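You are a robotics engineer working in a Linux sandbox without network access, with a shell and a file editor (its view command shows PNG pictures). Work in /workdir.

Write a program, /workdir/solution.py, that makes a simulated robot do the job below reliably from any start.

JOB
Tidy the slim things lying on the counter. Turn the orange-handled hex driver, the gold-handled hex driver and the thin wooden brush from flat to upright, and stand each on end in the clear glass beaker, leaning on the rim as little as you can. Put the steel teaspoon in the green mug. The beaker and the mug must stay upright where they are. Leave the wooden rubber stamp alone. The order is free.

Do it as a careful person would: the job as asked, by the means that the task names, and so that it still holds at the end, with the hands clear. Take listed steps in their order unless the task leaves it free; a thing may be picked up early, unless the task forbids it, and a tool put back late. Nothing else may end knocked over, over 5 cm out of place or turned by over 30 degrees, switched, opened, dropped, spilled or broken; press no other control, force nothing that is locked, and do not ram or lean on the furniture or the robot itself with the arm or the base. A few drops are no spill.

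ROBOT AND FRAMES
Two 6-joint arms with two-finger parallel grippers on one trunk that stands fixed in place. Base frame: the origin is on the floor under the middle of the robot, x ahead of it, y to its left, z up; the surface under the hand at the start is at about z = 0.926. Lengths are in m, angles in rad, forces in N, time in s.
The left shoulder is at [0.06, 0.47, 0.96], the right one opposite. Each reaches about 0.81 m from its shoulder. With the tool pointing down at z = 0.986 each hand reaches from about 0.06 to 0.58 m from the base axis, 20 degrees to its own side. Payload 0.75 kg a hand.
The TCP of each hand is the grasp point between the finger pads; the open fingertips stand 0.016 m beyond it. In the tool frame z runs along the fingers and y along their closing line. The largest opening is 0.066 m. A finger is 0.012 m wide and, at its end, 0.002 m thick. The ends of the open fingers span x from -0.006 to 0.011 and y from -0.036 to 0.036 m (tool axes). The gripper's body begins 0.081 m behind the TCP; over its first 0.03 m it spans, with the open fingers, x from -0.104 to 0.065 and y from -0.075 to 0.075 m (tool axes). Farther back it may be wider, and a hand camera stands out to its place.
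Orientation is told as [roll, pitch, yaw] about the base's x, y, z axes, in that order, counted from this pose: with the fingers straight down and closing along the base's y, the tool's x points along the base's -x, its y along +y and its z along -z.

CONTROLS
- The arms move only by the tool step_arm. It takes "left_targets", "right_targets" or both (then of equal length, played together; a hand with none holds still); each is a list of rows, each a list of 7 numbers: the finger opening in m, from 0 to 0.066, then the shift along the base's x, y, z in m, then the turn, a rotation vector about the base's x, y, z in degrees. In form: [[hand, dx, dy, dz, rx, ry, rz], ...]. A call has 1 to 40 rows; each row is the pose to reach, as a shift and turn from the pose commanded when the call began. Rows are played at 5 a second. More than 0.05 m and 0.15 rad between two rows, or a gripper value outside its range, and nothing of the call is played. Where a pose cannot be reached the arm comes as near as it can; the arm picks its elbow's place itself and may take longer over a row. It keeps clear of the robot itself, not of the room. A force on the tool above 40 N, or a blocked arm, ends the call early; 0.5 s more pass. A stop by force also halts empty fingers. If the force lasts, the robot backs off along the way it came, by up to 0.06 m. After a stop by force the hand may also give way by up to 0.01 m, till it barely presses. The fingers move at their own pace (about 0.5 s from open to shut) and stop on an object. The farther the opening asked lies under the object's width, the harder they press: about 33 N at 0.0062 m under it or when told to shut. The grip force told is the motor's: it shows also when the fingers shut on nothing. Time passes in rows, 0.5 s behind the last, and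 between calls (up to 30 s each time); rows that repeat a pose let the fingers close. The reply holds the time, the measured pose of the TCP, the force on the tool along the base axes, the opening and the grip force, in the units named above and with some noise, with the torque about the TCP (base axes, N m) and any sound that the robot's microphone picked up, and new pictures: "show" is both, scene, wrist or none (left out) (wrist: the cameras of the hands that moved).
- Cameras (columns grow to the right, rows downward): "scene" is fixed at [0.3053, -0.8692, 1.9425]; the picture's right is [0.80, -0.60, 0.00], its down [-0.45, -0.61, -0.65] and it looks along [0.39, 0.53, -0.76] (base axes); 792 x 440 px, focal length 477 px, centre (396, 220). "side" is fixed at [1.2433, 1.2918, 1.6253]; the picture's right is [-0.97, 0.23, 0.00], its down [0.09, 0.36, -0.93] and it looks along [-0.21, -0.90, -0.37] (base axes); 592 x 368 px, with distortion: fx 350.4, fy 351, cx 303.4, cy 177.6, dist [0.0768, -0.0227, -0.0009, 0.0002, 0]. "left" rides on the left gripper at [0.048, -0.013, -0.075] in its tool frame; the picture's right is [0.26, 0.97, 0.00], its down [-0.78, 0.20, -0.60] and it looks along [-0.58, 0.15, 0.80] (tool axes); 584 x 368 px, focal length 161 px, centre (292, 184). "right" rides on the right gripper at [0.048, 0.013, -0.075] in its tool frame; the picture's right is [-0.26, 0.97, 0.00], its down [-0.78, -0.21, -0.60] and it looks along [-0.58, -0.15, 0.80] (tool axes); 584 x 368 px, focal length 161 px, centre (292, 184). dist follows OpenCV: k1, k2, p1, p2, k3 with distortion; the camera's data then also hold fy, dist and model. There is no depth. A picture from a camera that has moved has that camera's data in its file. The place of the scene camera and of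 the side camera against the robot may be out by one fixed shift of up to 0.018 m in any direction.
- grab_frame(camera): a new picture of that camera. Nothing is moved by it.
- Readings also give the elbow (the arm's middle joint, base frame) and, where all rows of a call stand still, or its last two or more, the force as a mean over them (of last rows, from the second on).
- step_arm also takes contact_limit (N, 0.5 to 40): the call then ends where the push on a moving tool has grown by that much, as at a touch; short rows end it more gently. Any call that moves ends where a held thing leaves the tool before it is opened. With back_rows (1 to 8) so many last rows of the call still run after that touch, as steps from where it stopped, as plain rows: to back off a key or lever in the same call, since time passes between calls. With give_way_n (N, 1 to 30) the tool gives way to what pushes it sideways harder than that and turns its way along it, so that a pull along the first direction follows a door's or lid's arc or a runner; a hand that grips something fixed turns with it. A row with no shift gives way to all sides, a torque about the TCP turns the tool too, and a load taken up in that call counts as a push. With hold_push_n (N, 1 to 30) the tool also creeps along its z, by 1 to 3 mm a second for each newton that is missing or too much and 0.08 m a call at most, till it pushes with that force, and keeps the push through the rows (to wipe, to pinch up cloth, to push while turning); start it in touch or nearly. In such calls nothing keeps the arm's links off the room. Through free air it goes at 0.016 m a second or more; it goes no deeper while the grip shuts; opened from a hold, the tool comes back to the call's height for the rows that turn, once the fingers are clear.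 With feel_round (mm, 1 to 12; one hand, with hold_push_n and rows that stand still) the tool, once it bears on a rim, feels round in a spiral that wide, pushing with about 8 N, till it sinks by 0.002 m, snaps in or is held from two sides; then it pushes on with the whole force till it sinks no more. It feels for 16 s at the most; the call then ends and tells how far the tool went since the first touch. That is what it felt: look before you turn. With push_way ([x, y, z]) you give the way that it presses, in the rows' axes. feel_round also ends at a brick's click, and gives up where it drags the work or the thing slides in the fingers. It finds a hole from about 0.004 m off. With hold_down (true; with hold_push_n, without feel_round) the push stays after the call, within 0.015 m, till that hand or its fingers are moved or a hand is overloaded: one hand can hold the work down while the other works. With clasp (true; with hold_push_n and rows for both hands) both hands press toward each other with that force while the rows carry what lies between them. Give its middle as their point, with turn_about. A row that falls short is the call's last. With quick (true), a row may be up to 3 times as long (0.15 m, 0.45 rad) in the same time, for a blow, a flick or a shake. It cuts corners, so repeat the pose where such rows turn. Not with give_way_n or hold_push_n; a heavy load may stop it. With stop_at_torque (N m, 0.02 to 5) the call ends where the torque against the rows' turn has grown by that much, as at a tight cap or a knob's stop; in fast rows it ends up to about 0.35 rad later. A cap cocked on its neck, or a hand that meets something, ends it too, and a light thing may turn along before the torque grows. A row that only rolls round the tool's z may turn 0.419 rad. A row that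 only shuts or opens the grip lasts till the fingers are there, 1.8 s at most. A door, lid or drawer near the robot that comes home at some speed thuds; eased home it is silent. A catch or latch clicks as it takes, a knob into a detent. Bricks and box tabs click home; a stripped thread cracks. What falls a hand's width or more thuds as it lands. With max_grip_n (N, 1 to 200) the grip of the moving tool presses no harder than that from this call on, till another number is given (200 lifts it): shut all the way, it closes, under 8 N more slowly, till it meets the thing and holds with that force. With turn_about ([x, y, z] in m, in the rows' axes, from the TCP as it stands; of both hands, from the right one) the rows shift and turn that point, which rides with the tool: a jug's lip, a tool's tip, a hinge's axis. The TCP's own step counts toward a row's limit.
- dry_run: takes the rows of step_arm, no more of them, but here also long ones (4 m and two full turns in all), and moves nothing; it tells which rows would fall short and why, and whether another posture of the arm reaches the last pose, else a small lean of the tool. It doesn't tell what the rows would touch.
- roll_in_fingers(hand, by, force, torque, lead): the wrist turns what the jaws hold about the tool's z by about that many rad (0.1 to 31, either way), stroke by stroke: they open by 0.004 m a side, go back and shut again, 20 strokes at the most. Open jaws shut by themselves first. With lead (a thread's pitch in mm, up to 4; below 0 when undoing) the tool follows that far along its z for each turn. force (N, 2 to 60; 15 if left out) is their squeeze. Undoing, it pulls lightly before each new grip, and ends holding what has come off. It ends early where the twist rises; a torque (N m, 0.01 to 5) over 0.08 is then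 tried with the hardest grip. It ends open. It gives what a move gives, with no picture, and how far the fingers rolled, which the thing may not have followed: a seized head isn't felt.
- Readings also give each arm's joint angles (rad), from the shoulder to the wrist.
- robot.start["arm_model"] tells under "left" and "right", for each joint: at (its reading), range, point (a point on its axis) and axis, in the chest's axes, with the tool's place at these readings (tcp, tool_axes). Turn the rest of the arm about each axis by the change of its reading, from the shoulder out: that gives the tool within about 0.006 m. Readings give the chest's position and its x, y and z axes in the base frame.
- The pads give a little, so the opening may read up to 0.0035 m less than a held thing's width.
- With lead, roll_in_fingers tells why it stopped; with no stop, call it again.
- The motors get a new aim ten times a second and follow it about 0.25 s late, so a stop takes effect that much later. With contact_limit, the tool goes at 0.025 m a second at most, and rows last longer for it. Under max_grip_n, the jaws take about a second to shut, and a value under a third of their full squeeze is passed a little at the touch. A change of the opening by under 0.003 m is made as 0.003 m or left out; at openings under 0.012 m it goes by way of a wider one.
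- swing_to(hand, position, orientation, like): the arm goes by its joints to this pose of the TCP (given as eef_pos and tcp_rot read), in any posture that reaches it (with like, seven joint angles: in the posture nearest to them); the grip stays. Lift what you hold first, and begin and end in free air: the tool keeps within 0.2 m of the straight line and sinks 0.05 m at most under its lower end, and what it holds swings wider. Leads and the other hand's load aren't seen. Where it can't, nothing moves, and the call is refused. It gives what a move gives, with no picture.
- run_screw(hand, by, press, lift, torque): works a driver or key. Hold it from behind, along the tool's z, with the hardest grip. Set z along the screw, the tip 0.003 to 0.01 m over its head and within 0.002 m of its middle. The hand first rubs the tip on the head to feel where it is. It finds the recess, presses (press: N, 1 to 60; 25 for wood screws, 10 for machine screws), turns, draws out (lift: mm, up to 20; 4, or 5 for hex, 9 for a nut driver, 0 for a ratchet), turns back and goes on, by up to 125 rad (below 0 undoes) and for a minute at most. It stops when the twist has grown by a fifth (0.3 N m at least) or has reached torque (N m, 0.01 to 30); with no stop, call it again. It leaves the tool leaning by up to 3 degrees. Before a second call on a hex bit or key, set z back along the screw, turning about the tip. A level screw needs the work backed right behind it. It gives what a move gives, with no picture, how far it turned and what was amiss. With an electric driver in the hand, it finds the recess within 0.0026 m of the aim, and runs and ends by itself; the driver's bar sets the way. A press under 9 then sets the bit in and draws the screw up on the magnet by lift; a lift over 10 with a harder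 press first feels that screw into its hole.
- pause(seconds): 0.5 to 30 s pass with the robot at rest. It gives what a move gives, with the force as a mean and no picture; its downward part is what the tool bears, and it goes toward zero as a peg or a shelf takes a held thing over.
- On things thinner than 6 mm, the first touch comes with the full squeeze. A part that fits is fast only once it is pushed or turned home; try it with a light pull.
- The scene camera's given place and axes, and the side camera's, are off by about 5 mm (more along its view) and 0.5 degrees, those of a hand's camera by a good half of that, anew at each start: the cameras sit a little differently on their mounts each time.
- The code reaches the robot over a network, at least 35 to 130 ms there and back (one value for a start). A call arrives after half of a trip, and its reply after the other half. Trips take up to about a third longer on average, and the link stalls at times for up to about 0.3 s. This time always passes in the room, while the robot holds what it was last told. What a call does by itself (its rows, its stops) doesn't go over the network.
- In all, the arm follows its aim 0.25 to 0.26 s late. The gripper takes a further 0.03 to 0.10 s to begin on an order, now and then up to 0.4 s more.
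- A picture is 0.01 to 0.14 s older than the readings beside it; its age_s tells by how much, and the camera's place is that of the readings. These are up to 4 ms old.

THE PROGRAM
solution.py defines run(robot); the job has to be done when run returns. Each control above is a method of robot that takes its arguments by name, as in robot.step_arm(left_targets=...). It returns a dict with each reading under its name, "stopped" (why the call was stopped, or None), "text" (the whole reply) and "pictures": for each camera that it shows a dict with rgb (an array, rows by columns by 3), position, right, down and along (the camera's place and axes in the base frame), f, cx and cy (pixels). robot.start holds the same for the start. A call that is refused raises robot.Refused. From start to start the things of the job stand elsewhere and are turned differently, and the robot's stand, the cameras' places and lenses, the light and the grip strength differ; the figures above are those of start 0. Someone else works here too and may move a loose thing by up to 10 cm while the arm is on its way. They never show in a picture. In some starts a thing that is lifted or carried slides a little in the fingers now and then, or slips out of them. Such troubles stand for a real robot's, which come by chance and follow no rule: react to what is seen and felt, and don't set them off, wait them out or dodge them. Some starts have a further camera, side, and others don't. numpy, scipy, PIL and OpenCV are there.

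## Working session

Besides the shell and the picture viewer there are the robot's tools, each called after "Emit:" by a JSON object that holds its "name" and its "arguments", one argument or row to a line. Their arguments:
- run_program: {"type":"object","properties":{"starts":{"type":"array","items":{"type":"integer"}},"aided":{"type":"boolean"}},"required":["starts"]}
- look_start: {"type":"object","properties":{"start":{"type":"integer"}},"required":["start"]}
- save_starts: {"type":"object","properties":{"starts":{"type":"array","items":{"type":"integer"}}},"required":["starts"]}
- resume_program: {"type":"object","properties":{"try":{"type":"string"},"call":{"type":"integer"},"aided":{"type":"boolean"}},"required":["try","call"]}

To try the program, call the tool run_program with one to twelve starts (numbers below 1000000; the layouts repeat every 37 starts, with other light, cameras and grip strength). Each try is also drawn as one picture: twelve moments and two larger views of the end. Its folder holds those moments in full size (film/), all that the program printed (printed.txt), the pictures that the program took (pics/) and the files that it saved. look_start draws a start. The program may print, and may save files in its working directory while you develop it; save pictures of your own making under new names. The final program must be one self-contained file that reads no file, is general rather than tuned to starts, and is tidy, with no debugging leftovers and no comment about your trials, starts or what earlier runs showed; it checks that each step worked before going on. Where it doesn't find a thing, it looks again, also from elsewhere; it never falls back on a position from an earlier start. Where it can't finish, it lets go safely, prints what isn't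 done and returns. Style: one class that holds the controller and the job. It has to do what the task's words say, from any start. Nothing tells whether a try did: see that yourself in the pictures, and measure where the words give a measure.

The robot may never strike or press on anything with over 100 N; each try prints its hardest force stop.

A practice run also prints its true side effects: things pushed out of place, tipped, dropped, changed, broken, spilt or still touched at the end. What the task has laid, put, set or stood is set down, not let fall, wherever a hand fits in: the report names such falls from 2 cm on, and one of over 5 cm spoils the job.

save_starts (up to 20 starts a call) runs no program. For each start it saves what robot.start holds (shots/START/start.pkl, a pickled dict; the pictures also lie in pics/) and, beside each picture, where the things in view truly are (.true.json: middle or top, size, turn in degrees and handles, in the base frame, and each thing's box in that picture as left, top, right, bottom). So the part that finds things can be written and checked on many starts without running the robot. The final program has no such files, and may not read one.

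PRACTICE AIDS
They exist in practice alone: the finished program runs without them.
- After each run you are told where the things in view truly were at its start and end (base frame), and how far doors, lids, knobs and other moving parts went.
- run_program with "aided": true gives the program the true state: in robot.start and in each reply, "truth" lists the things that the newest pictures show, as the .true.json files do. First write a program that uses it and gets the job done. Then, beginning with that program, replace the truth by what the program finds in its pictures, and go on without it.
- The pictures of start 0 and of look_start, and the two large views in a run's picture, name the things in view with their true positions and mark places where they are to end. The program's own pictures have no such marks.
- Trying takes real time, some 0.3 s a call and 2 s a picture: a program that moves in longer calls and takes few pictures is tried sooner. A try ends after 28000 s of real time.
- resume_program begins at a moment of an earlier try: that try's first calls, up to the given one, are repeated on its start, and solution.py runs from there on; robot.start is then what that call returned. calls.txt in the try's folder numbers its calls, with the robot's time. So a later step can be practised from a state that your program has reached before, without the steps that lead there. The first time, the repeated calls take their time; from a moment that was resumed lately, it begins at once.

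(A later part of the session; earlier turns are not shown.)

```bash
cd /workdir; cat > dev/lst2.py <<'E'
import pickle,json,glob,os,numpy as np
import cv2
tiles=[]
allt={}
for i in range(40):
    s=pickle.load(open(f'shots/{i}/start.pkl','rb'))
    th={}
    for f in glob.glob(f'shots/{i}/pics/*.true.json'):
        for t in json.load(open(f))['things']:
            th[(t['name'],tuple(t['centre']))]=t
    p=s['pictures']
    for k,t in th.items(): allt.setdefault(t['name'],[]).append(t['centre'])
    if i>20: print(i,len(p),np.round(p['scene']['position'],2),p['scene']['f'],' '.join(f"{t['name'][:5]}({t['centre'][0]:.2f},{t['centre'][1]:.2f},{t['yaw']:.0f})" for k,t in sorted(th.items()) if 'phone' not in t['name']), np.round(s['left_eef_pos'],2), np.round(s['right_eef_pos'],2))
    c=p['scene']; d=np.array([0.53,0,0.926])-c['position']
    u=c['cx']+c['f']*d@c['right']/(d@c['along']); v=c['cy']+c['f']*d@c['down']/(d@c['along'])
    im=cv2.copyMakeBorder(c['rgb'],200,200,200,200,cv2.BORDER_CONSTANT)
    cr=im[int(v)+200-110:int(v)+200+110,int(u)+200-150:int(u)+200+150].copy()
    cr=cv2.resize(cr,None,fx=1.6,fy=1.6,interpolation=cv2.INTER_CUBIC)
    cv2.putText(cr,str(i),(5,20),0,0.7,(255,255,0),2)
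    tiles.append(cr)
for n,v in allt.items():
    v=np.array(v); print(n,len(v),v.min(0),v.max(0))
for k in range(0,40,12):
    t=tiles[k:k+12]
    while len(t)<12: t.append(np.zeros_like(t[0]))
    m=np.vstack([np.hstack(t[r*4:r*4+4]) for r in range(3)])
    cv2.imwrite(f'dev/m{k}.png',m[...,::-1])
E
python3 dev/lst2.py
```

```text
21 4 [1.91 0.75 1.88] 512.7 hex d(0.55,0.24,-172) hex d(0.57,0.07,-67) lab b(0.60,-0.05,124) lacqu(0.47,-0.27,0) mug(0.45,-0.16,39) teasp(0.50,-0.33,-165) [0.3  0.47 1.16] [ 0.29 -0.2   1.21]
22 4 [0.99 1.07 2.06] 507.4 hex d(0.50,0.16,-134) hex d(0.52,0.30,46) lab b(0.65,0.05,-57) lacqu(0.74,-0.18,-77) mug(0.60,-0.07,-17) teasp(0.66,-0.25,93) [0.3  0.47 1.16] [ 0.3  -0.47  1.16]
23 4 [ 1.47 -1.19  1.91] 452.2 hex d(0.47,0.10,99) hex d(0.51,0.20,99) lab b(0.50,-0.04,81) lacqu(0.49,-0.34,89) mug(0.62,-0.19,-77) teasp(0.57,-0.37,-124) [0.3  0.47 1.16] [ 0.25 -0.14  1.21]
24 4 [ 1.56 -0.97  2.02] 419.1 hex d(0.46,0.47,154) hex d(0.59,0.24,104) lab b(0.46,0.14,-151) lacqu(0.45,-0.09,-178) mug(0.46,0.00,-42) teasp(0.44,-0.26,42) [0.28 0.22 1.21] [ 0.3  -0.47  1.16]
25 4 [ 1.29 -1.11  1.89] 449.2 hex d(0.44,0.15,86) hex d(0.47,0.30,-7) lab b(0.61,0.11,51) lacqu(0.57,-0.12,-81) mug(0.48,-0.06,-84) teasp(0.43,-0.30,-22) [0.3  0.47 1.16] [ 0.3  -0.47  1.16]
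26 4 [1.96 0.02 2.28] 301.5 hex d(0.62,0.21,-90) hex d(0.65,0.04,132) lab b(0.49,-0.15,89) lacqu(0.64,-0.29,-28) mug(0.68,-0.17,-2) teasp(0.54,-0.44,18) [0.3  0.47 1.16] [ 0.28 -0.22  1.21]
27 4 [ 0.63 -0.97  2.01] 473.0 hex d(0.56,0.28,78) hex d(0.67,0.11,47) lab b(0.53,0.01,-96) lacqu(0.55,-0.19,173) mug(0.57,-0.09,-5) teasp(0.59,-0.38,-128) [0.3  0.47 1.16] [ 0.3  -0.47  1.16]
28 4 [0.99 0.79 2.25] 513.6 hex d(0.43,0.25,90) hex d(0.55,0.11,97) lab b(0.54,0.02,-83) lacqu(0.42,-0.19,0) mug(0.60,-0.16,-59) teasp(0.42,-0.26,0) [0.3  0.47 1.16] [ 0.3  -0.47  1.16]
29 4 [ 1.7  -0.66  2.03] 334.5 hex d(0.42,0.25,90) hex d(0.51,0.16,56) lab b(0.47,0.04,-52) lacqu(0.41,-0.19,0) mug(0.51,-0.09,-153) teasp(0.43,-0.41,-20) [0.3  0.47 1.16] [ 0.25 -0.15  1.21]
30 4 [1.89 0.47 2.07] 410.1 hex d(0.54,0.44,-152) hex d(0.54,0.27,-25) lab b(0.58,0.12,121) lacqu(0.47,-0.10,0) mug(0.48,0.01,-89) teasp(0.59,-0.22,-81) [0.3  0.47 1.16] [ 0.3  -0.47  1.16]
31 4 [ 0.54 -1.23  1.92] 492.9 hex d(0.58,-0.29,-89) hex d(0.70,-0.20,54) lab b(0.69,-0.40,81) lacqu(0.53,-0.57,7) mug(0.54,-0.41,44) teasp(0.48,-0.68,59) [0.3  0.47 1.16] [ 0.28 -0.31  1.21]
32 4 [2.11 0.22 2.06] 435.4 hex d(0.42,0.05,84) hex d(0.58,0.22,-137) lab b(0.59,-0.04,-106) lacqu(0.49,-0.30,180) mug(0.53,-0.20,-164) teasp(0.55,-0.41,-53) [0.3  0.47 1.16] [ 0.28 -0.21  1.21]
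33 4 [ 2.28 -0.3   2.01] 309.3 hex d(0.41,0.08,58) hex d(0.59,0.14,-127) lab b(0.51,-0.06,13) lacqu(0.47,-0.29,-7) mug(0.46,-0.21,-5) [0.3  0.47 1.16] [ 0.29 -0.2   1.21]
34 4 [1.4  0.77 2.18] 498.5 hex d(0.52,0.14,-90) hex d(0.52,0.31,-70) lab b(0.47,0.07,-160) lacqu(0.46,-0.19,160) mug(0.51,-0.07,17) teasp(0.55,-0.32,42) [0.3  0.47 1.16] [ 0.3  -0.47  1.16]
35 4 [1.56 0.64 2.28] 487.5 hex d(0.45,-0.05,7) hex d(0.58,0.19,75) lab b(0.56,-0.08,166) lacqu(0.44,-0.45,-83) mug(0.55,-0.21,-80) teasp(0.54,-0.47,-42) [0.3  0.47 1.16] [ 0.27 -0.23  1.21]
36 4 [0.81 0.98 2.05] 510.8 hex d(0.45,0.27,1) hex d(0.59,0.16,-123) lab b(0.53,0.04,-28) lacqu(0.50,-0.21,179) mug(0.59,-0.09,96) teasp(0.42,-0.27,-25) [0.3  0.47 1.16] [ 0.3  -0.47  1.16]
37 4 [ 0.9  -0.92  2.2 ] 468.5 hex d(0.56,0.35,87) hex d(0.57,0.17,116) lab b(0.53,0.07,107) lacqu(0.49,-0.17,-165) mug(0.45,-0.07,177) teasp(0.48,-0.32,-44) [0.3  0.47 1.16] [ 0.3  -0.47  1.16]
38 4 [0.72 0.95 2.02] 508.0 hex d(0.46,0.20,84) hex d(0.50,0.30,49) lab b(0.51,0.08,15) lacqu(0.47,-0.18,-167) mug(0.49,-0.06,-8) teasp(0.53,-0.30,-93) [0.3  0.47 1.16] [ 0.3  -0.47  1.16]
39 4 [1.8  0.68 2.11] 504.8 hex d(0.46,0.06,-150) hex d(0.53,0.30,146) lab b(0.59,0.05,-21) lacqu(0.49,-0.24,-27) mug(0.58,-0.10,-78) teasp(0.55,-0.32,178) [0.3  0.47 1.16] [ 0.3  -0.47  1.16]
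hex driver 80 [ 0.381 -0.294  0.934] [0.698 0.472 0.934]
lab beaker 40 [ 0.406 -0.397  0.973] [0.686 0.139 0.973]
phone stand 40 [ 1.656 -0.661  0.936] [ 2.028 -0.26   0.936]
lacquer brush 40 [ 0.414 -0.57   0.931] [ 0.736 -0.089  0.931]
teaspoon 39 [ 0.415 -0.677  0.933] [ 0.655 -0.218  0.933]
mug 40 [ 0.386 -0.406  0.973] [0.712 0.011 0.973]
```

View /workdir/dev/m0.png

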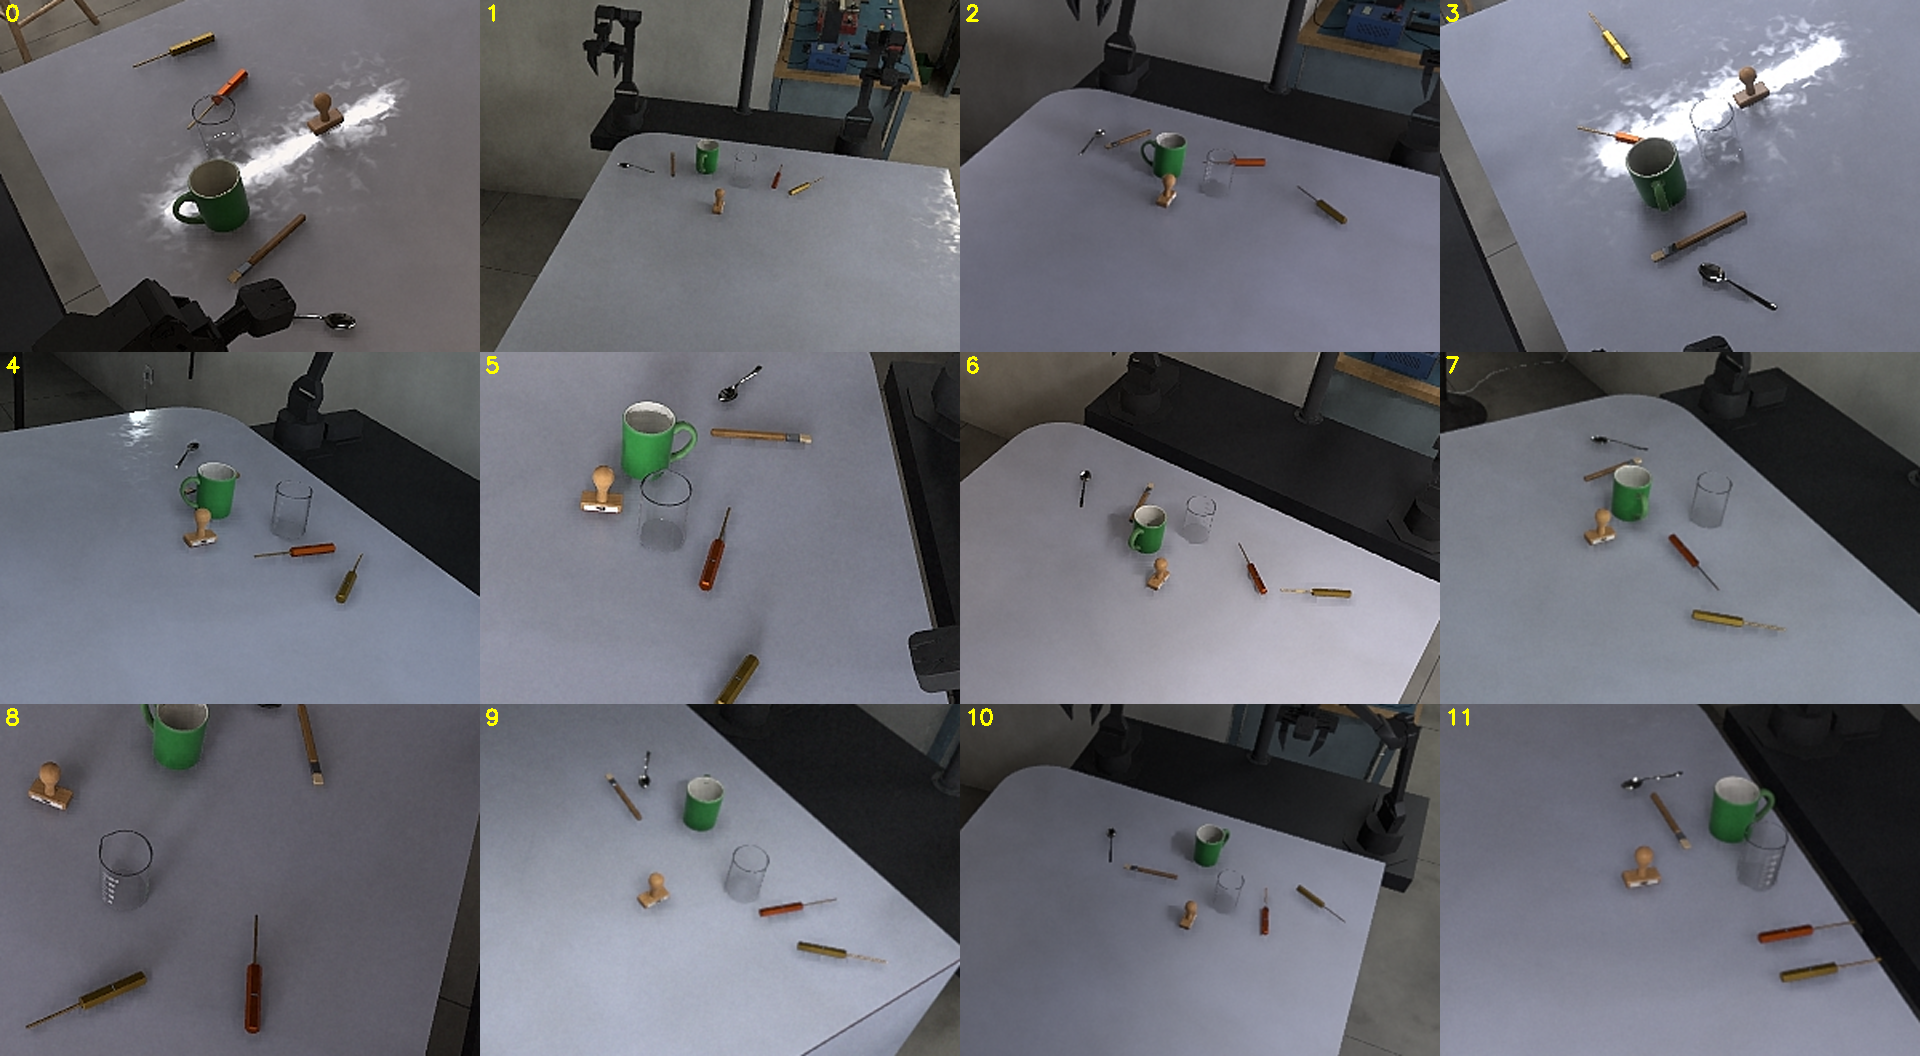

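View /workdir/dev/m12.png

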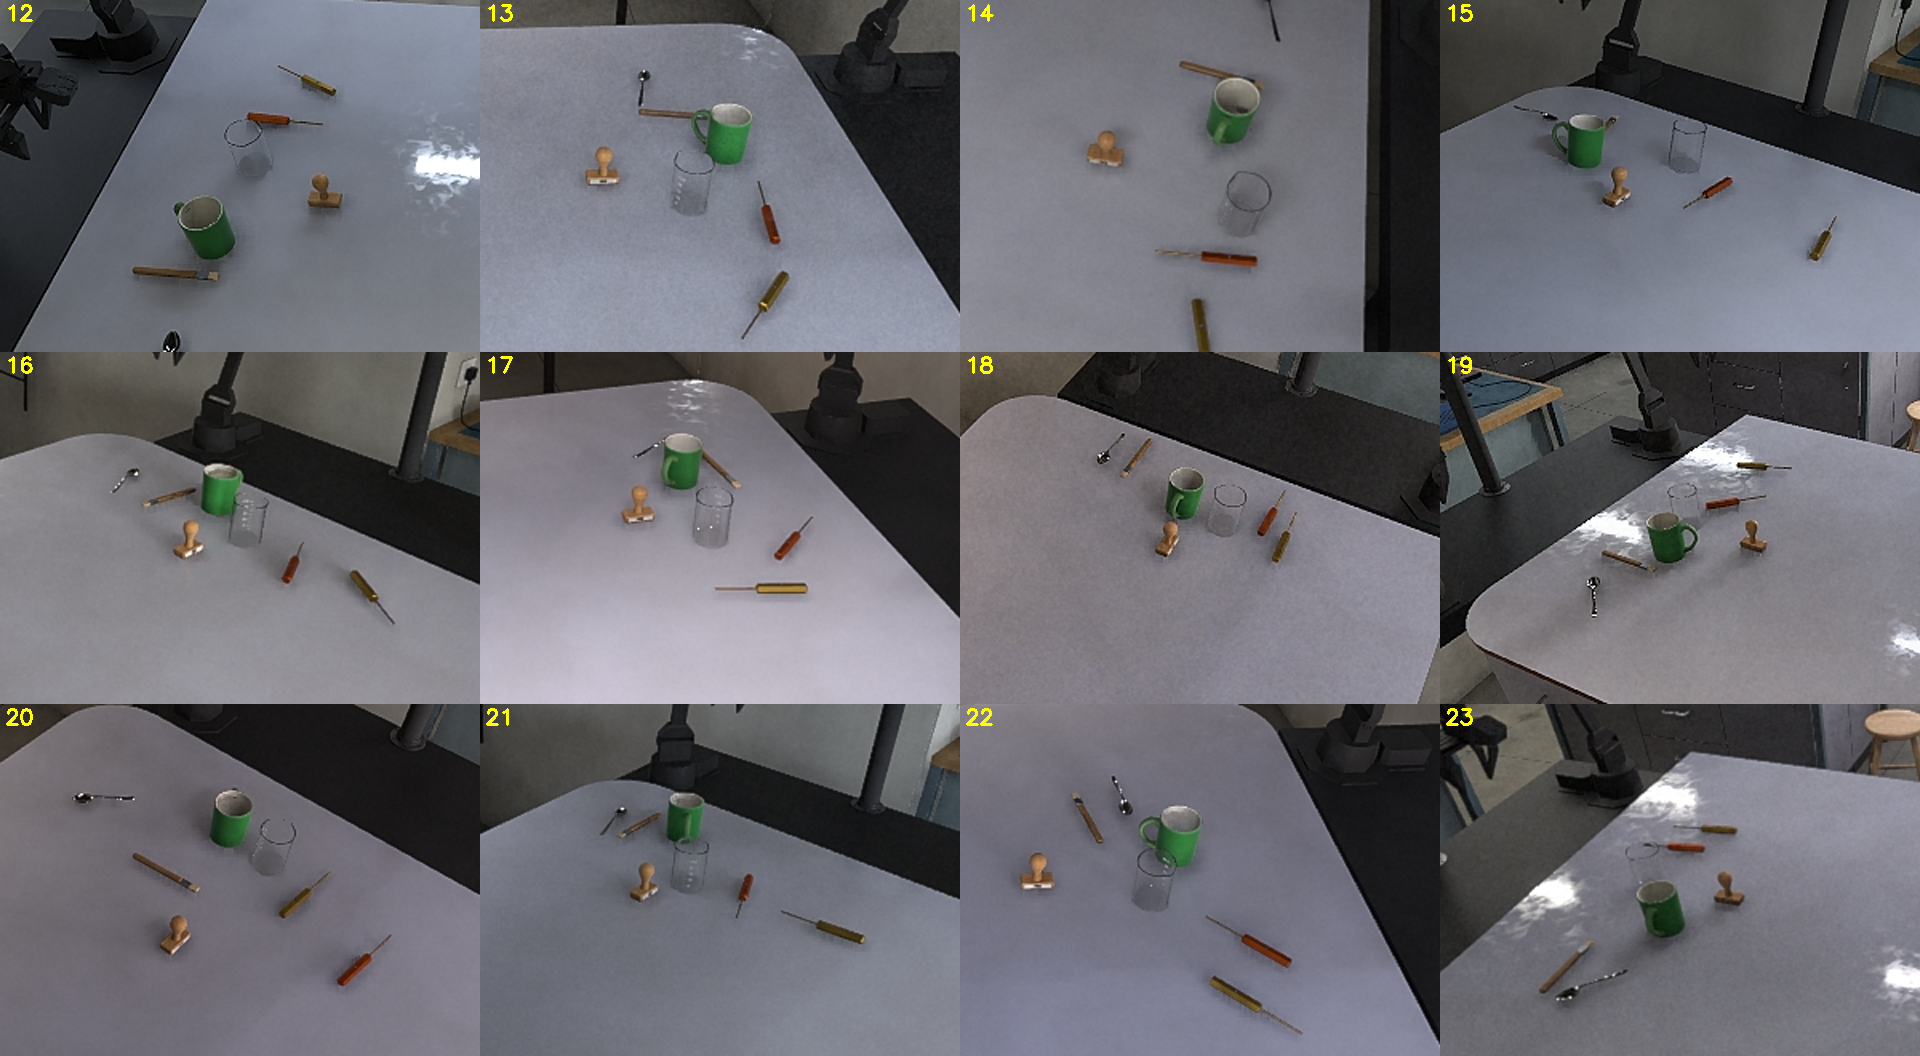

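View /workdir/dev/m24.png

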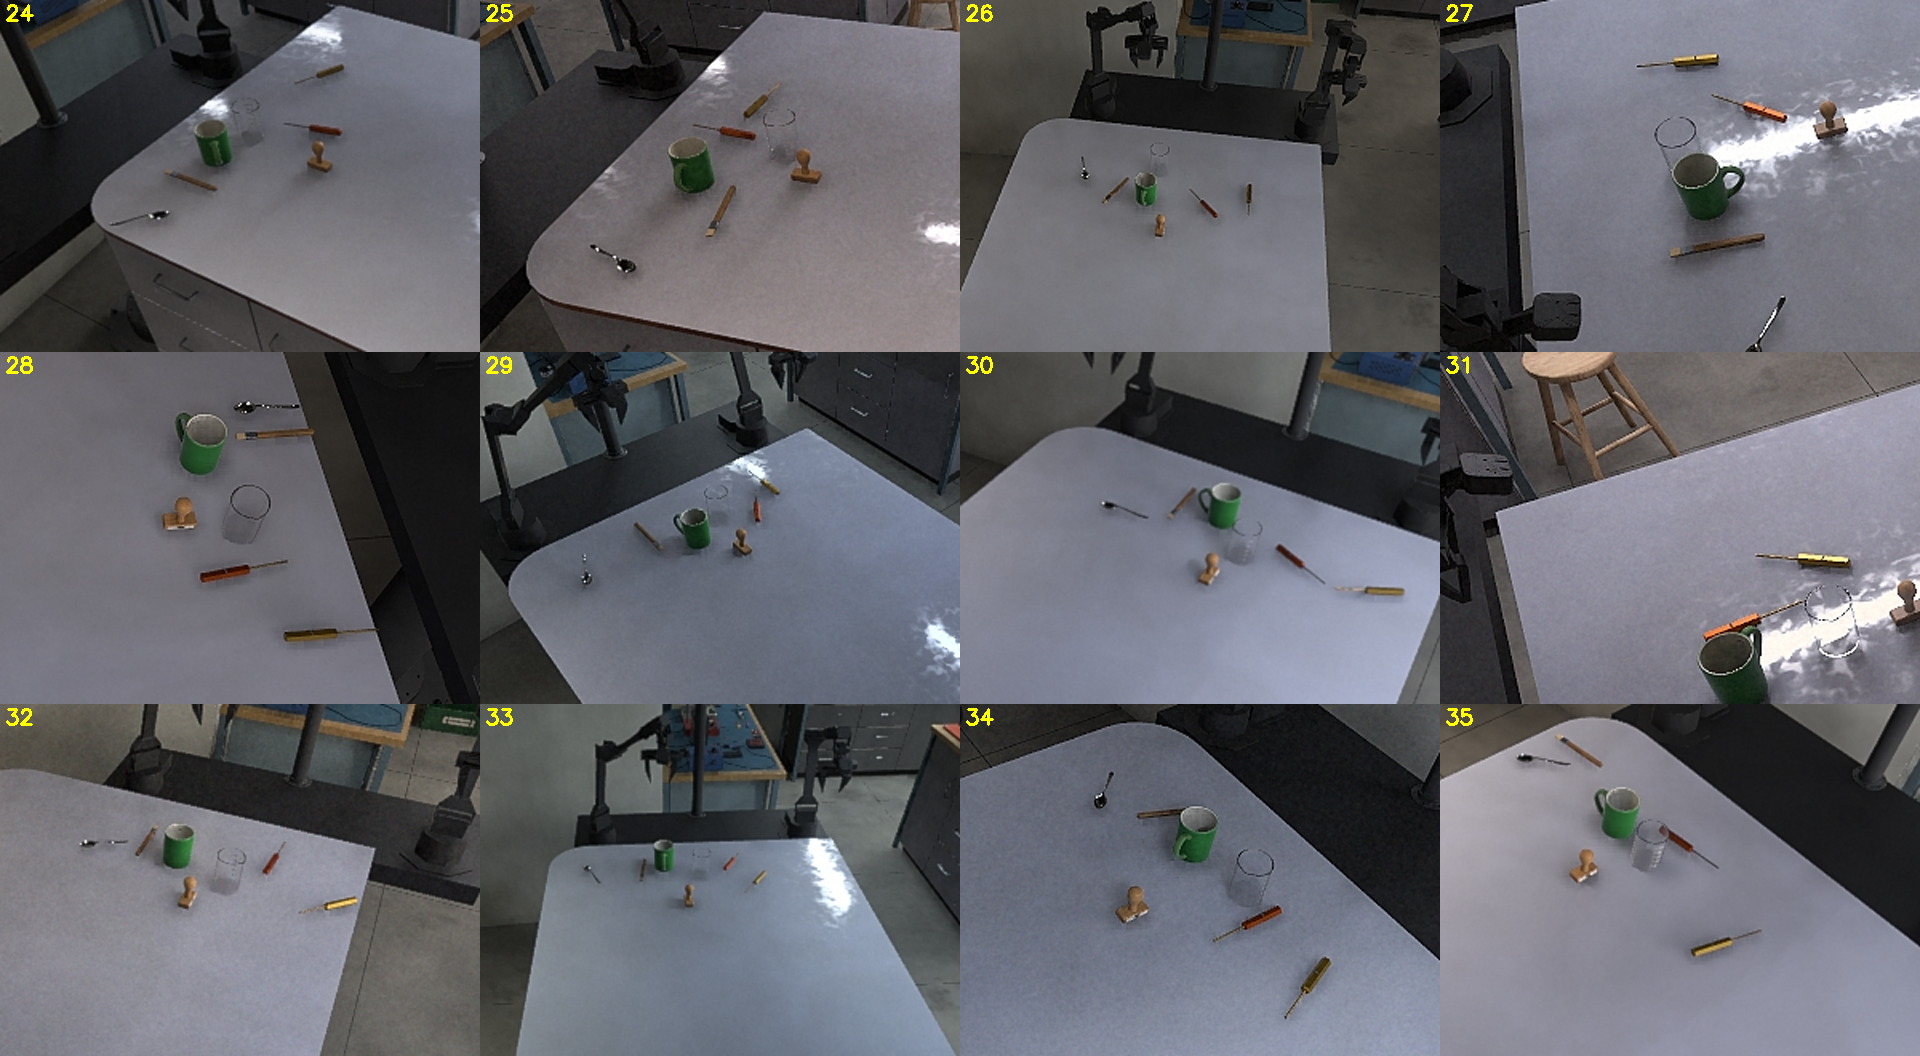

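```bash
cd /workdir; cat > dev/kin.py <<'E'
import numpy as np
from scipy.spatial.transform import Rotation as Rot
R0=np.diag([-1.,1,-1])
SH={'left':np.array([0.06,0.47,0.96]),'right':np.array([0.06,-0.47,0.96])}
SG={'left':np.array([-1,1,1,-1,1,-1.]),'right':np.ones(6)}
L1,L2,L3,OFF=0.3059,0.300,0.200,0.1961
LO=np.array([-3.054,-1.815,0.035,-3.054,-1.8326,-3.054]); HI=np.array([3.054,1.2217,3.1067,3.054,2.199,3.054])
def rx(a): c,s=np.cos(a),np.sin(a); return np.array([[1,0,0],[0,c,-s],[0,s,c]])
def ry(a): c,s=np.cos(a),np.sin(a); return np.array([[c,0,s],[0,1,0],[-s,0,c]])
def rz(a): c,s=np.cos(a),np.sin(a); return np.array([[c,-s,0],[s,c,0],[0,0,1]])
def rpy2R(r): return rz(r[2])@ry(r[1])@rx(r[0])@R0
def R2rpy(R): return Rot.from_matrix(R@R0).as_euler('xyz')
def fk(hand,q):
    B=rz(q[0]); e=SH[hand]+L1*(B@ry(q[1]+OFF))[:,2]
    F=B@ry(q[1]+q[2]); w=e+L2*F[:,2]
    R=F@rz(q[3])@ry(q[4])@rz(q[5])
    return w+L3*R[:,2],R
def ik(hand,p,R):
    w=p-L3*R[:,2]-SH[hand]
    q0=np.arctan2(w[1],w[0]); r=np.hypot(w[0],w[1]); d=np.linalg.norm(w)
    c=(d*d-L1*L1-L2*L2)/(2*L1*L2)
    if abs(c)>1: return []
    b=np.arccos(c); a1=np.arctan2(r,w[2])-np.arctan2(L2*np.sin(b),L1+L2*np.cos(b))
    q1=a1-OFF; q2=b+OFF
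    M=(rz(q0)@ry(q1+q2)).T@R
    out=[]
    for s in (1,-1):
        q4=s*np.arccos(np.clip(M[2,2],-1,1))
        q3=np.arctan2(s*M[1,2],s*M[0,2]); q5=np.arctan2(s*M[2,1],-s*M[2,0])
        q=np.array([q0,q1,q2,q3,q4,q5])
        if (q>LO).all() and (q<HI).all(): out.append(q)
    return out
def readq(rep,hand):
    q=np.array(rep[hand+'_joint angles']); return np.delete(q,2)*SG[hand]
def readpose(rep,hand):
    return np.array(rep[hand+'_eef_pos']),rpy2R(rep[hand+'_tcp_rot'])
def proj(c,P):
    d=np.asarray(P)-c['position']; z=d@c['along']; x=d@c['right']/z; y=d@c['down']/z
    if 'dist' in c:
        k1,k2,p1,p2,k3=c['dist']; r2=x*x+y*y; g=1+k1*r2+k2*r2**2+k3*r2**3
        x,y=x*g+2*p1*x*y+p2*(r2+2*x*x),y*g+p1*(r2+2*y*y)+2*p2*x*y
    return np.stack([c['cx']+c['f']*x,c['cy']+c.get('fy',c['f'])*y],-1)
E
python3 - <<'E'
import sys; sys.path.insert(0,'dev')
from kin import *
import pickle
for i in [0,9,10,31]:
    s=pickle.load(open(f'shots/{i}/start.pkl','rb'))
    for h in ['left','right']:
        q=readq(s,h); p,R=fk(h,q); p2,R2=readpose(s,h)
        c=s['pictures'][h]
        print(i,h,q,np.round(p-p2,4),np.round(np.degrees(Rot.from_matrix(R@R2.T).as_rotvec()),2),[np.round(x,3) for x in ik(h,p2,R2)][:1])
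        print('   cam',np.round(R2.T@(c['position']-p2),4),np.round(R2.T@c['right'],4),np.round(R2.T@c['down'],4),np.round(R2.T@c['along'],4))
E
cat > solution.py <<'E'
import os,sys
def run(robot):
    print(os.getcwd(), os.listdir('.'), sys.version, os.cpu_count())
    print(os.path.exists('/workdir/dev/kin.py'))
    print([a for a in dir(robot) if not a.startswith('_')])
    print(robot.start.get('truth'))
    r=robot.step_arm(left_targets=[[0.066,0.02,0,0,0,0,0],[0.066,0.04,0,0,0,0,0]],show='wrist')
    print(r['text']); print(list(r), list(r['pictures']))
    r=robot.grab_frame(camera='scene')
    print(r['text']); print(list(r), list(r['pictures']))
    r=robot.dry_run(left_targets=[[0.066,0.2,0,0,0,0,0],[0.066,0.4,0,0,0,0,0]])
    print(r['text']); print(list(r))
    r=robot.swing_to(hand='left',position=[0.4,0.3,1.15],orientation=[0,-0.5,-0.5])
    print(r['text']); print(list(r))
E
```

```text
0 left [-0.003 -0.337  1.585  0.002  1.901 -0.002] [ 0.0001  0.0002 -0.0001] [-0.01  0.02 -0.02] [array([-0.004, -0.337,  1.585,  0.002,  1.901, -0.003])]
   cam [ 0.0472 -0.013  -0.0749] [0.2564 0.9665 0.    ] [-0.7752  0.2056 -0.5973] [-0.5773  0.1531  0.8021]
0 right [ 0.    -0.337  1.583  0.002  1.899 -0.002] [ 0.0002  0.0003 -0.0001] [0.05 0.02 0.15] [array([-0.000e+00, -3.380e-01,  1.583e+00,  1.000e-03,  1.899e+00,
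       -0.000e+00])]
   cam [ 0.0479  0.013  -0.0748] [-0.2548  0.967  -0.001 ] [-0.776  -0.2051 -0.5964] [-0.577  -0.1513  0.8026]
9 left [ 0.002 -0.335  1.585 -0.002  1.901  0.003] [-0.0002  0.0001 -0.0004] [0.   0.14 0.02] [array([ 0.002, -0.335,  1.584, -0.002,  1.9  ,  0.003])]
   cam [ 0.0488 -0.0125 -0.0747] [ 2.562e-01  9.666e-01 -7.000e-04] [-0.7755  0.2053 -0.5972] [-0.577   0.1536  0.8022]
9 right [1.038e+00 2.620e-01 6.950e-01 2.000e-03 2.192e+00 1.037e+00] [-0.0002 -0.0001 -0.0003] [-0.03  0.07  0.12] [array([1.038e+00, 2.640e-01, 6.910e-01, 1.000e-03, 2.193e+00, 1.039e+00])]
   cam [ 0.0483  0.0124 -0.0747] [-2.551e-01  9.669e-01 -3.000e-04] [-0.7756 -0.2049 -0.5971] [-0.5774 -0.1522  0.8021]
10 left [-1.038  0.265  0.695 -0.     2.19  -1.037] [ 0.     -0.0001 -0.0005] [ 0.01  0.02 -0.06] [array([-1.038,  0.266,  0.691,  0.   ,  2.192, -1.038])]
   cam [ 0.0473 -0.0131 -0.0749] [2.553e-01 9.668e-01 1.000e-04] [-0.7757  0.2049 -0.5969] [-0.5772  0.1523  0.8023]
10 right [-0.002 -0.337  1.583  0.     1.901 -0.003] [-0.0002 -0.0001 -0.0001] [0.   0.02 0.06] [array([-0.002, -0.336,  1.582, -0.   ,  1.901, -0.002])]
   cam [ 0.0479  0.0129 -0.0747] [-2.569e-01  9.664e-01 -5.000e-04] [-0.7757 -0.2064 -0.5962] [-0.5763 -0.1528  0.8028]
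31 left [-0.003 -0.337  1.585  0.002  1.901 -0.003] [-0.0003  0.0003 -0.0005] [-0.    0.19 -0.08] [array([-0.004, -0.338,  1.584,  0.002,  1.899, -0.005])]
   cam [ 0.0472 -0.0127 -0.075 ] [ 2.564e-01  9.665e-01 -7.000e-04] [-0.7758  0.2052 -0.5966] [-0.5765  0.1535  0.8025]
31 right [ 0.623 -0.175  1.248  0.     2.077  0.623] [ 0.0001 -0.     -0.0001] [0.01 0.1  0.11] [array([ 6.240e-01, -1.760e-01,  1.249e+00, -1.000e-03,  2.076e+00,
        6.260e-01])]
   cam [ 0.048   0.0127 -0.0748] [-2.545e-01  9.671e-01 -4.000e-04] [-0.7766 -0.2047 -0.5958] [-0.5762 -0.1513  0.8031]
```

Emit:
{"name": "run_program", "arguments": {
  "starts": [0],
  "aided": true
}}

```text
start 0: the program ran to its end; ended at 3 s after 4 calls; force stops 0; side effects: none; picture: runs/003_start0/film.png
truly, at the start (base frame, m): hex driver middle [0.569, 0.173, 0.934], turned 116.0 degrees; lab beaker middle [0.531, 0.065, 0.973], turned 107.0 degrees; phone stand middle [1.922, -0.459, 0.936], turned 171.0 degrees; hex driver middle [0.559, 0.346, 0.934], turned 87.0 degrees; lacquer brush middle [0.488, -0.171, 0.931], turned -165.0 degrees; teaspoon middle [0.476, -0.318, 0.933], turned -44.0 degrees; mug middle [0.447, -0.069, 0.973], turned 177.0 degrees
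truly, at the end (base frame, m): hex driver middle [0.569, 0.173, 0.934], turned 116.0 degrees; lab beaker middle [0.531, 0.065, 0.973], turned 107.0 degrees; phone stand middle [1.922, -0.459, 0.936], turned 171.0 degrees; hex driver middle [0.559, 0.346, 0.934], turned 87.0 degrees; lacquer brush middle [0.488, -0.171, 0.931], turned -165.0 degrees; teaspoon middle [0.476, -0.318, 0.933], turned -44.0 degrees; mug middle [0.447, -0.069, 0.973], turned 177.0 degrees
 [-11.3, 0.0, -10.6]
left_ft_torque: [-0.07, 0.28, -0.01]
left_grip_width: 0.0659
left_grip_force: 0.0
left_joint angles: [0.005, -0.22, 0.0, 1.484, -0.002, 1.892, 0.003]
left_elbow: [0.053, 0.47, 1.266]
right_eef_pos: [0.3005, -0.4699, 1.1587]
right_tcp_rot: [0.001, 0.003, 0.0]
right_wrist_force: [-0.9, 1.8, 0.0]
right_ft_torque: [-0.05, 0.09, -0.05]
right_grip_width: 0.0659
right_grip_force: 0.0
right_joint angles: [0.0, -0.337, 0.0, 1.583, 0.002, 1.899, -0.002]
right_elbow: [0.0168, -0.4701, 1.2631]
left joints allow a turn about the tool's z of: [2.967, -2.967]
chest position: [0.0001, -0.0, 0.96]
chest axes: [[1.0, 0.0, 0.0], [0.0, 1.0, 0.0], [0.0, 0.0, 1.0]]
['stopped', 'text', 'time', 'left_eef_pos', 'left_tcp_rot', 'left_wrist_force', 'left_ft_torque', 'left_grip_width', 'left_grip_force', 'left_joint angles', 'left_elbow', 'right_eef_pos', 'right_tcp_rot', 'right_wrist_force', 'right_ft_torque', 'right_grip_width', 'right_grip_force', 'right_joint angles', 'right_elbow', "left joints allow a turn about the tool's z of", 'chest position', 'chest axes', 'truth', 'pictures'] ['left']
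taken
['stopped', 'text', 'taken', 'truth', 'pictures'] ['scene']
left hand would fall short: row 1, 2 (row 1: joint 5 at its end (1 is at the shoulder); short by 0.027 m and 0.0 rad; no clear posture reaches the last pose from here)
['stopped', 'text', 'left hand would fall short', 'truth', 'pictures']
time: 2.6
left_eef_pos: [0.4018, 0.3014, 1.1458]
left_tcp_rot: [0.0, -0.483, -0.494]
left_wrist_force: [6.7, -2.3, 7.6]
left_ft_torque: [0.23, 0.25, 0.02]
left_grip_width: 0.0659
left_grip_force: 0.0
left_joint angles: [0.447, -0.215, 0.0, 1.595, 0.023, 1.281, -0.049]
left_elbow: [0.0548, 0.4731, 1.266]
right_eef_pos: [0.3005, -0.4699, 1.1588]
right_tcp_rot: [0.001, 0.003, 0.0]
right_wrist_force: [0.0, 1.8, -0.9]
right_ft_torque: [-0.09, 0.06, -0.04]
right_grip_width: 0.0659
right_grip_force: 0.1
right_joint angles: [-0.002, -0.337, 0.0, 1.583, 0.002, 1.899, -0.002]
right_elbow: [0.0168, -0.4701, 1.2631]
chest position: [0.0001, -0.0, 0.96]
chest axes: [[1.0, 0.0, 0.0], [0.0, 1.0, 0.0], [0.0, 0.0, 1.0]]
['stopped', 'text', 'time', 'left_eef_pos', 'left_tcp_rot', 'left_wrist_force', 'left_ft_torque', 'left_grip_width', 'left_grip_force', 'left_joint angles', 'left_elbow', 'right_eef_pos', 'right_tcp_rot', 'right_wrist_force', 'right_ft_torque', 'right_grip_width', 'right_grip_force', 'right_joint angles', 'right_elbow', 'chest position', 'chest axes', 'truth', 'pictures']
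```

```bash
cd /workdir; ls -R runs | head -40; head -c 1200 runs/003_start0/printed.txt; echo; cat runs/003_start0/calls.txt; grep -n "left_eef_pos" runs/003_start0/printed.txt; cat runs/003_start0/pics/001_left.json
```

```text
runs:
003_start0

runs/003_start0:
calls.txt
film
film.png
pics
printed.txt
solution.py

runs/003_start0/film:
00_0s.png
01_0s.png
02_0s.png
03_1s.png
04_1s.png
05_1s.png
06_1s.png
07_1s.png
08_1s.png
09_3s.png
10_3s.png
11_3s.png

runs/003_start0/pics:
000_left.json
000_left.png
000_right.json
000_right.png
000_scene.json
000_scene.png
000_side.json
000_side.png
001_left.json
001_left.png
002_scene.json
002_scene.png
/workdir/runs/003_start0 ['.link', 'solution.py', 'printed.txt', 'pics'] 3.13.15 (main, Aug  5 2026, 12:25:43) [GCC 15.3.0] 2
True
['Refused', 'start']
[{'name': 'hex driver', 'centre': [0.569, 0.173, 0.934], 'size': [0.019, 0.165, 0.016], 'yaw': 116.0, 'tilt': 0, 'foot_top_z': [0.926, 0.942]}, {'name': 'lab beaker', 'centre': [0.531, 0.065, 0.973], 'size': [0.075, 0.071, 0.095], 'yaw': 107.0, 'tilt': 0, 'foot_top_z': [0.926, 1.021]}, {'name': 'phone stand', 'centre': [1.922, -0.459, 0.936], 'size': [0.066, 0.085, 0.021], 'yaw': 171.0, 'tilt': 0, 'foot_top_z': [0.926, 0.947]}, {'name': 'hex driver', 'centre': [0.559, 0.346, 0.934], 'size': [0.019, 0.165, 0.016], 'yaw': 87.0, 'tilt': 0, 'foot_top_z': [0.926, 0.942]}, {'name': 'lacquer brush', 'centre': [0.488, -0.171, 0.931], 'size': [0.159, 0.014, 0.011], 'yaw': -165.0, 'tilt': 0, 'foot_top_z': [0.926, 0.937], 'handles': [[0.512, -0.165, 0.931]]}, {'name': 'teaspoon', 'centre': [0.476, -0.318, 0.933], 'size': [0.14, 0.029, 0.014], 'yaw': -44.0, 'tilt': 0, 'foot_top_z': [0.926, 0.94], 'handles': [[0.462, -0.304, 0.933]]}, {'name': 'mug', 'centre': [0.447, -0.069, 0.973], 'size': [0.116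, 0.078, 0.095], 'yaw': 177.0, 'tilt': 0, 'foot_
1 1.0 s step_arm
2 1.1 s grab_frame
3 1.1 s dry_run
4 2.6 s swing_to
6:left_eef_pos: [0.3359, 0.4689, 1.1569]
25:['stopped', 'text', 'time', 'left_eef_pos', 'left_tcp_rot', 'left_wrist_force', 'left_ft_torque', 'left_grip_width', 'left_grip_force', 'left_joint angles', 'left_elbow', 'right_eef_pos', 'right_tcp_rot', 'right_wrist_force', 'right_ft_torque', 'right_grip_width', 'right_grip_force', 'right_joint angles', 'right_elbow', "left joints allow a turn about the tool's z of", 'chest position', 'chest axes', 'truth', 'pictures'] ['left']
31:left_eef_pos: [0.4018, 0.3014, 1.1458]
49:['stopped', 'text', 'time', 'left_eef_pos', 'left_tcp_rot', 'left_wrist_force', 'left_ft_torque', 'left_grip_width', 'left_grip_force', 'left_joint angles', 'left_elbow', 'right_eef_pos', 'right_tcp_rot', 'right_wrist_force', 'right_ft_torque', 'right_grip_width', 'right_grip_force', 'right_joint angles', 'right_elbow', 'chest position', 'chest axes', 'truth', 'pictures']
{"position": [0.2898, 0.456, 1.2322], "right": [-0.2566, 0.9666, 0.0046], "down": [0.782, 0.2048, 0.5885], "along": [0.5679, 0.1546, -0.8084], "f": 161.4, "cx": 292.0, "cy": 184.0, "age_s": 0.041}
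```

```bash
cd /workdir; cat > dev/probe.py <<'E'
import sys; sys.path.insert(0,'/workdir/dev')
from kin import *
import pickle
class P:
    def __init__(s,robot):
        s.r=robot; s.rep=robot.start; s.open={h:robot.start.get(h+'_grip_width',0.066) for h in SH}; s.open={h:0.066 for h in SH}; s.log=[]
    def call(s,**k):
        s.rep=s.r.step_arm(**k)
        if s.rep['stopped']: print('STOP',s.rep['stopped'])
        return s.rep
    def rows(s,h,poses):
        p0,R_=readpose(s.rep,h)
        return [[s.open[h],*(p-p0),*np.degrees(Rot.from_matrix(R@R_.T).as_rotvec())] for p,R in poses]
    def play(s,h,poses,**k):
        for i in range(0,len(poses),38):
            ch=poses[i:i+38]
            if i==0: base=readpose(s.rep,h)
            rows=[[s.open[h],*map(float,p-base[0]),*map(float,np.degrees(Rot.from_matrix(R@base[1].T).as_rotvec()))] for p,R in ch]
            base=ch[-1]
            s.call(**{h+'_targets':rows},**k)
    def line(s,h,p,R,step=0.02,**k):
        p0,R_=readpose(s.rep,h); rv=Rot.from_matrix(R@R_.T).as_rotvec()
        n=int(max(np.linalg.norm(p-p0)/step,np.linalg.norm(rv)/0.1))+1
        s.play(h,[(p0+(p-p0)*t,Rot.from_rotvec(rv*t).as_matrix()@R_) for t in np.arange(1,n+1)/n],**k)
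    def goto(s,h,p,R,fix=True):
        q0=readq(s.rep,h); sols=ik(h,np.array(p),R)
        if not sols: print('no ik',h,p); return False
        q=min(sols,key=lambda q:np.abs(q-q0).sum()+2*abs(q[3]))
        n=1
        while True:
            ps=[fk(h,q0+(q-q0)*t) for t in np.arange(0,n+1)/n]
            if all(np.linalg.norm(a[0]-b[0])<0.035 and Rot.from_matrix(a[1]@b[1].T).magnitude()<0.12 for a,b in zip(ps,ps[1:])): break
            n+=1
        s.play(h,ps[1:])
        e=s.err(h,p,R)
        if fix: s.line(h,np.array(p),R)
        print(h,'goto',np.round(p,3),'err',e,'->',s.err(h,p,R),'q',readq(s.rep,h),'want',np.round(q,2),'F',s.rep[h+'_wrist_force'])
        return True
    def err(s,h,p,R):
        a,b=readpose(s.rep,h)
        return np.round((a-p)*1000,1).tolist(),np.round(np.degrees(Rot.from_matrix(b@R.T).as_rotvec()),1).tolist()
    def grip(s,h,w,**k):
        s.open[h]=w; s.call(**{h+'_targets':[[w,0,0,0,0,0,0]]*2},**k)
        print(h,'grip',w,s.rep[h+'_grip_width'],s.rep[h+'_grip_force'])
    def snap(s,cam,tag=''):
        r=s.r.grab_frame(camera=cam)
        s.log.append(dict(tag=tag,cam=cam,pic=r['pictures'][cam],rep={k:v for k,v in s.rep.items() if k not in('pictures',)},truth=r.get('truth')))
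        pickle.dump(s.log,open('log.pkl','wb'))
        return r
def tool(heading,tilt,roll=0):
    "heading of lean, tilt from straight down, roll about tool z"
    return rz(heading)@ry(-tilt)@R0@rz(roll)
def head(h,p): return np.arctan2(p[1]-SH[h][1],p[0]-SH[h][0])
def look(h,cam_pos,target,roll=0):
    "tool pose that puts the hand camera near cam_pos aimed at target"
    d=np.array(target)-cam_pos; d/=np.linalg.norm(d)
    hd=np.arctan2(d[1],d[0]); tilt=np.arccos(-d[2])
    R=tool(hd,tilt-np.radians(15),roll)
    return cam_pos-R@np.array([0.048,0.013 if h=='right' else -0.013,-0.075]),R
E
cat > solution.py <<'E'
import sys; sys.path.insert(0,'/workdir/dev')
from probe import *
def run(robot):
    s=P(robot); T=robot.start['truth']
    g=lambda n:[np.array(t['centre']) for t in T if t['name']==n]
    d=g('hex driver'); br=g('lacquer brush')[0]; sp=g('teaspoon')[0]; bk=g('lab beaker')[0]; mg=g('mug')[0]
    D=np.radians
    # survey poses
    for h,sg in (('left',1),('right',-1)):
        for p,t,roll in [((0.45,0.3*sg,1.2),25,0),((0.5,0.2*sg,1.2),45,0),((0.5,0.2*sg,1.2),45,170),((0.5,0.25*sg,1.15),70,170)]:
            p=np.array(p); s.goto(h,p,tool(head(h,p),D(t),D(roll))); s.snap(h,'survey')
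        s.grip(h,0.0); s.snap(h,'shut')
        s.grip(h,0.066)
        p=np.array([0.4,0.35*sg,1.15]); s.goto(h,p,tool(head(h,p),D(20)))
    for h,o,t in (('left',d[1],0),('left',d[0],20),('right',br,10),('right',sp,0)):
        for dz,roll in ((0.09,0),(0.035,0),(0.035,60)):
            p=o+[0,0,dz]
            if h=='right' and o is br and dz<0.05: p=p+[0,-0.03,0.0]
            s.goto(h,p,tool(head(h,p),D(t),D(roll if o is not br else -20))); s.snap(h,'close')
        s.goto(h,o+[-0.05,0,0.16],tool(head(h,p),D(25)),False)
E
```

```text
(no output)
```

Emit:
{"name": "run_program", "arguments": {
  "starts": [0],
  "aided": true
}}

```text
start 0: the program ran to its end; ended at 87 s after 74 calls; force stops 0; side effects: none; picture: runs/004_start0/film.png
truly, at the start (base frame, m): hex driver middle [0.569, 0.173, 0.934], turned 116.0 degrees; lab beaker middle [0.531, 0.065, 0.973], turned 107.0 degrees; phone stand middle [1.922, -0.459, 0.936], turned 171.0 degrees; hex driver middle [0.559, 0.346, 0.934], turned 87.0 degrees; lacquer brush middle [0.488, -0.171, 0.931], turned -165.0 degrees; teaspoon middle [0.476, -0.318, 0.933], turned -44.0 degrees; mug middle [0.447, -0.069, 0.973], turned 177.0 degrees
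truly, at the end (base frame, m): hex driver middle [0.569, 0.173, 0.934], turned 116.0 degrees; lab beaker middle [0.531, 0.065, 0.973], turned 107.0 degrees; phone stand middle [1.922, -0.459, 0.936], turned 171.0 degrees; hex driver middle [0.559, 0.346, 0.934], turned 87.0 degrees; lacquer brush middle [0.487, -0.175, 0.931], turned -165.0 degrees; teaspoon middle [0.476, -0.318, 0.933], turned -44.0 degrees; mug middle [0.447, -0.069, 0.973], turned 177.0 degrees; rubber stamp middle [0.7, 0.005, 0.965], turned -180.0 degrees
  1.37  0.  ] F [-25.4, 14.8, -10.1]
left goto [0.569 0.173 0.969] err ([0.7, -3.1, -15.6], [0.5, 1.3, -0.3]) -> ([-0.2, -0.8, -4.4], [0.3, 0.1, -0.1]) q [-0.531  0.62   1.009  0.003  1.169 -0.   ] want [-0.53  0.61  1.01 -0.    1.17  0.  ] F [24.6, -14.9, 2.6]
left goto [0.569 0.173 0.969] err ([-2.0, 1.3, 10.7], [-1.6, 1.9, -0.5]) -> ([2.2, 1.9, 1.2], [-0.2, 0.1, -0.2]) q [-0.522  0.618  0.993 -0.005  1.182  1.058] want [-0.53  0.61  1.01 -0.    1.17  1.05] F [17.4, -9.1, 5.4]
left goto [0.519 0.173 1.094] err ([4.6, -3.2, -13.3], [3.1, 1.1, 0.6]) -> ([4.6, -3.2, -13.3], [3.1, 1.1, 0.6]) q [-0.597  0.443  0.927  0.065  1.382 -0.07 ] want [-0.58  0.39  0.98  0.02  1.34 -0.05] F [-0.3, 1.8, -9.4]
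right goto [ 0.488 -0.171  1.021] err ([-4.9, -4.8, 4.5], [0.6, 0.1, -0.4]) -> ([0.2, 2.3, -0.4], [0.3, -0.3, 0.3]) q [ 0.613  0.466  1.052  0.002  1.442 -0.353] want [ 0.61  0.47  1.05  0.    1.45 -0.35] F [-15.7, -12.0, -4.6]
right goto [ 0.488 -0.201  0.966] err ([1.4, 5.4, -10.1], [-0.6, 1.2, 0.4]) -> ([-0.2, -1.5, -6.8], [-0.4, 0.6, -0.1]) q [ 0.559  0.422  1.326  0.     1.232 -0.351] want [ 0.56  0.41  1.32 -0.    1.24 -0.35] F [18.9, 12.5, 0.7]
right goto [ 0.488 -0.201  0.966] err ([0.4, -1.8, -1.5], [-0.1, 0.0, -0.1]) -> ([0.3, -1.5, -1.2], [-0.0, -0.0, -0.1]) q [ 0.559  0.41   1.326 -0.002  1.23  -0.351] want [ 0.56  0.41  1.32 -0.    1.24 -0.35] F [2.4, 0.6, -7.5]
right goto [ 0.438 -0.171  1.091] err ([3.9, 2.6, 2.3], [-1.4, -0.7, -0.2]) -> ([3.9, 2.6, 2.3], [-1.4, -0.7, -0.2]) q [ 0.703  0.157  1.323 -0.089  1.239  0.148] want [ 0.69  0.13  1.36 -0.06  1.21  0.14] F [2.4, 1.2, -7.2]
right goto [ 0.476 -0.318  1.023] err ([-5.1, 0.9, 20.1], [1.2, -2.4, -0.5]) -> ([-1.1, -1.1, 0.1], [0.0, 0.2, -0.1]) q [ 0.349  0.288  1.307  0.002  1.55  -0.002] want [ 0.35  0.29  1.31  0.    1.55 -0.  ] F [-15.3, -5.4, -4.6]
right goto [ 0.476 -0.318  0.968] err ([2.4, 0.1, 4.2], [0.1, 0.0, -0.1]) -> ([0.3, -0.5, -3.8], [0.0, 0.3, -0.1]) q [ 0.347  0.318  1.463  0.002  1.365 -0.002] want [0.35 0.31 1.46 0.   1.37 0.  ] F [4.5, 1.0, 4.9]
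right goto [ 0.476 -0.318  0.968] err ([-1.6, -2.2, -5.2], [-0.9, 0.6, 0.6]) -> ([-0.4, 0.4, -2.6], [-0.3, 0.5, -0.2]) q [0.353 0.319 1.457 0.    1.375 1.052] want [0.35 0.31 1.46 0.   1.37 1.05] F [-8.8, -3.2, -4.2]
right goto [ 0.426 -0.318  1.093] err ([4.8, 2.5, -3.5], [0.7, 1.8, -0.1]) -> ([4.8, 2.5, -3.5], [0.7, 1.8, -0.1]) q [ 0.393 -0.124  1.67   0.003  1.185  0.049] want [ 0.41 -0.16  1.7  -0.03  1.16  0.06] F [14.4, 4.5, 6.8]
```

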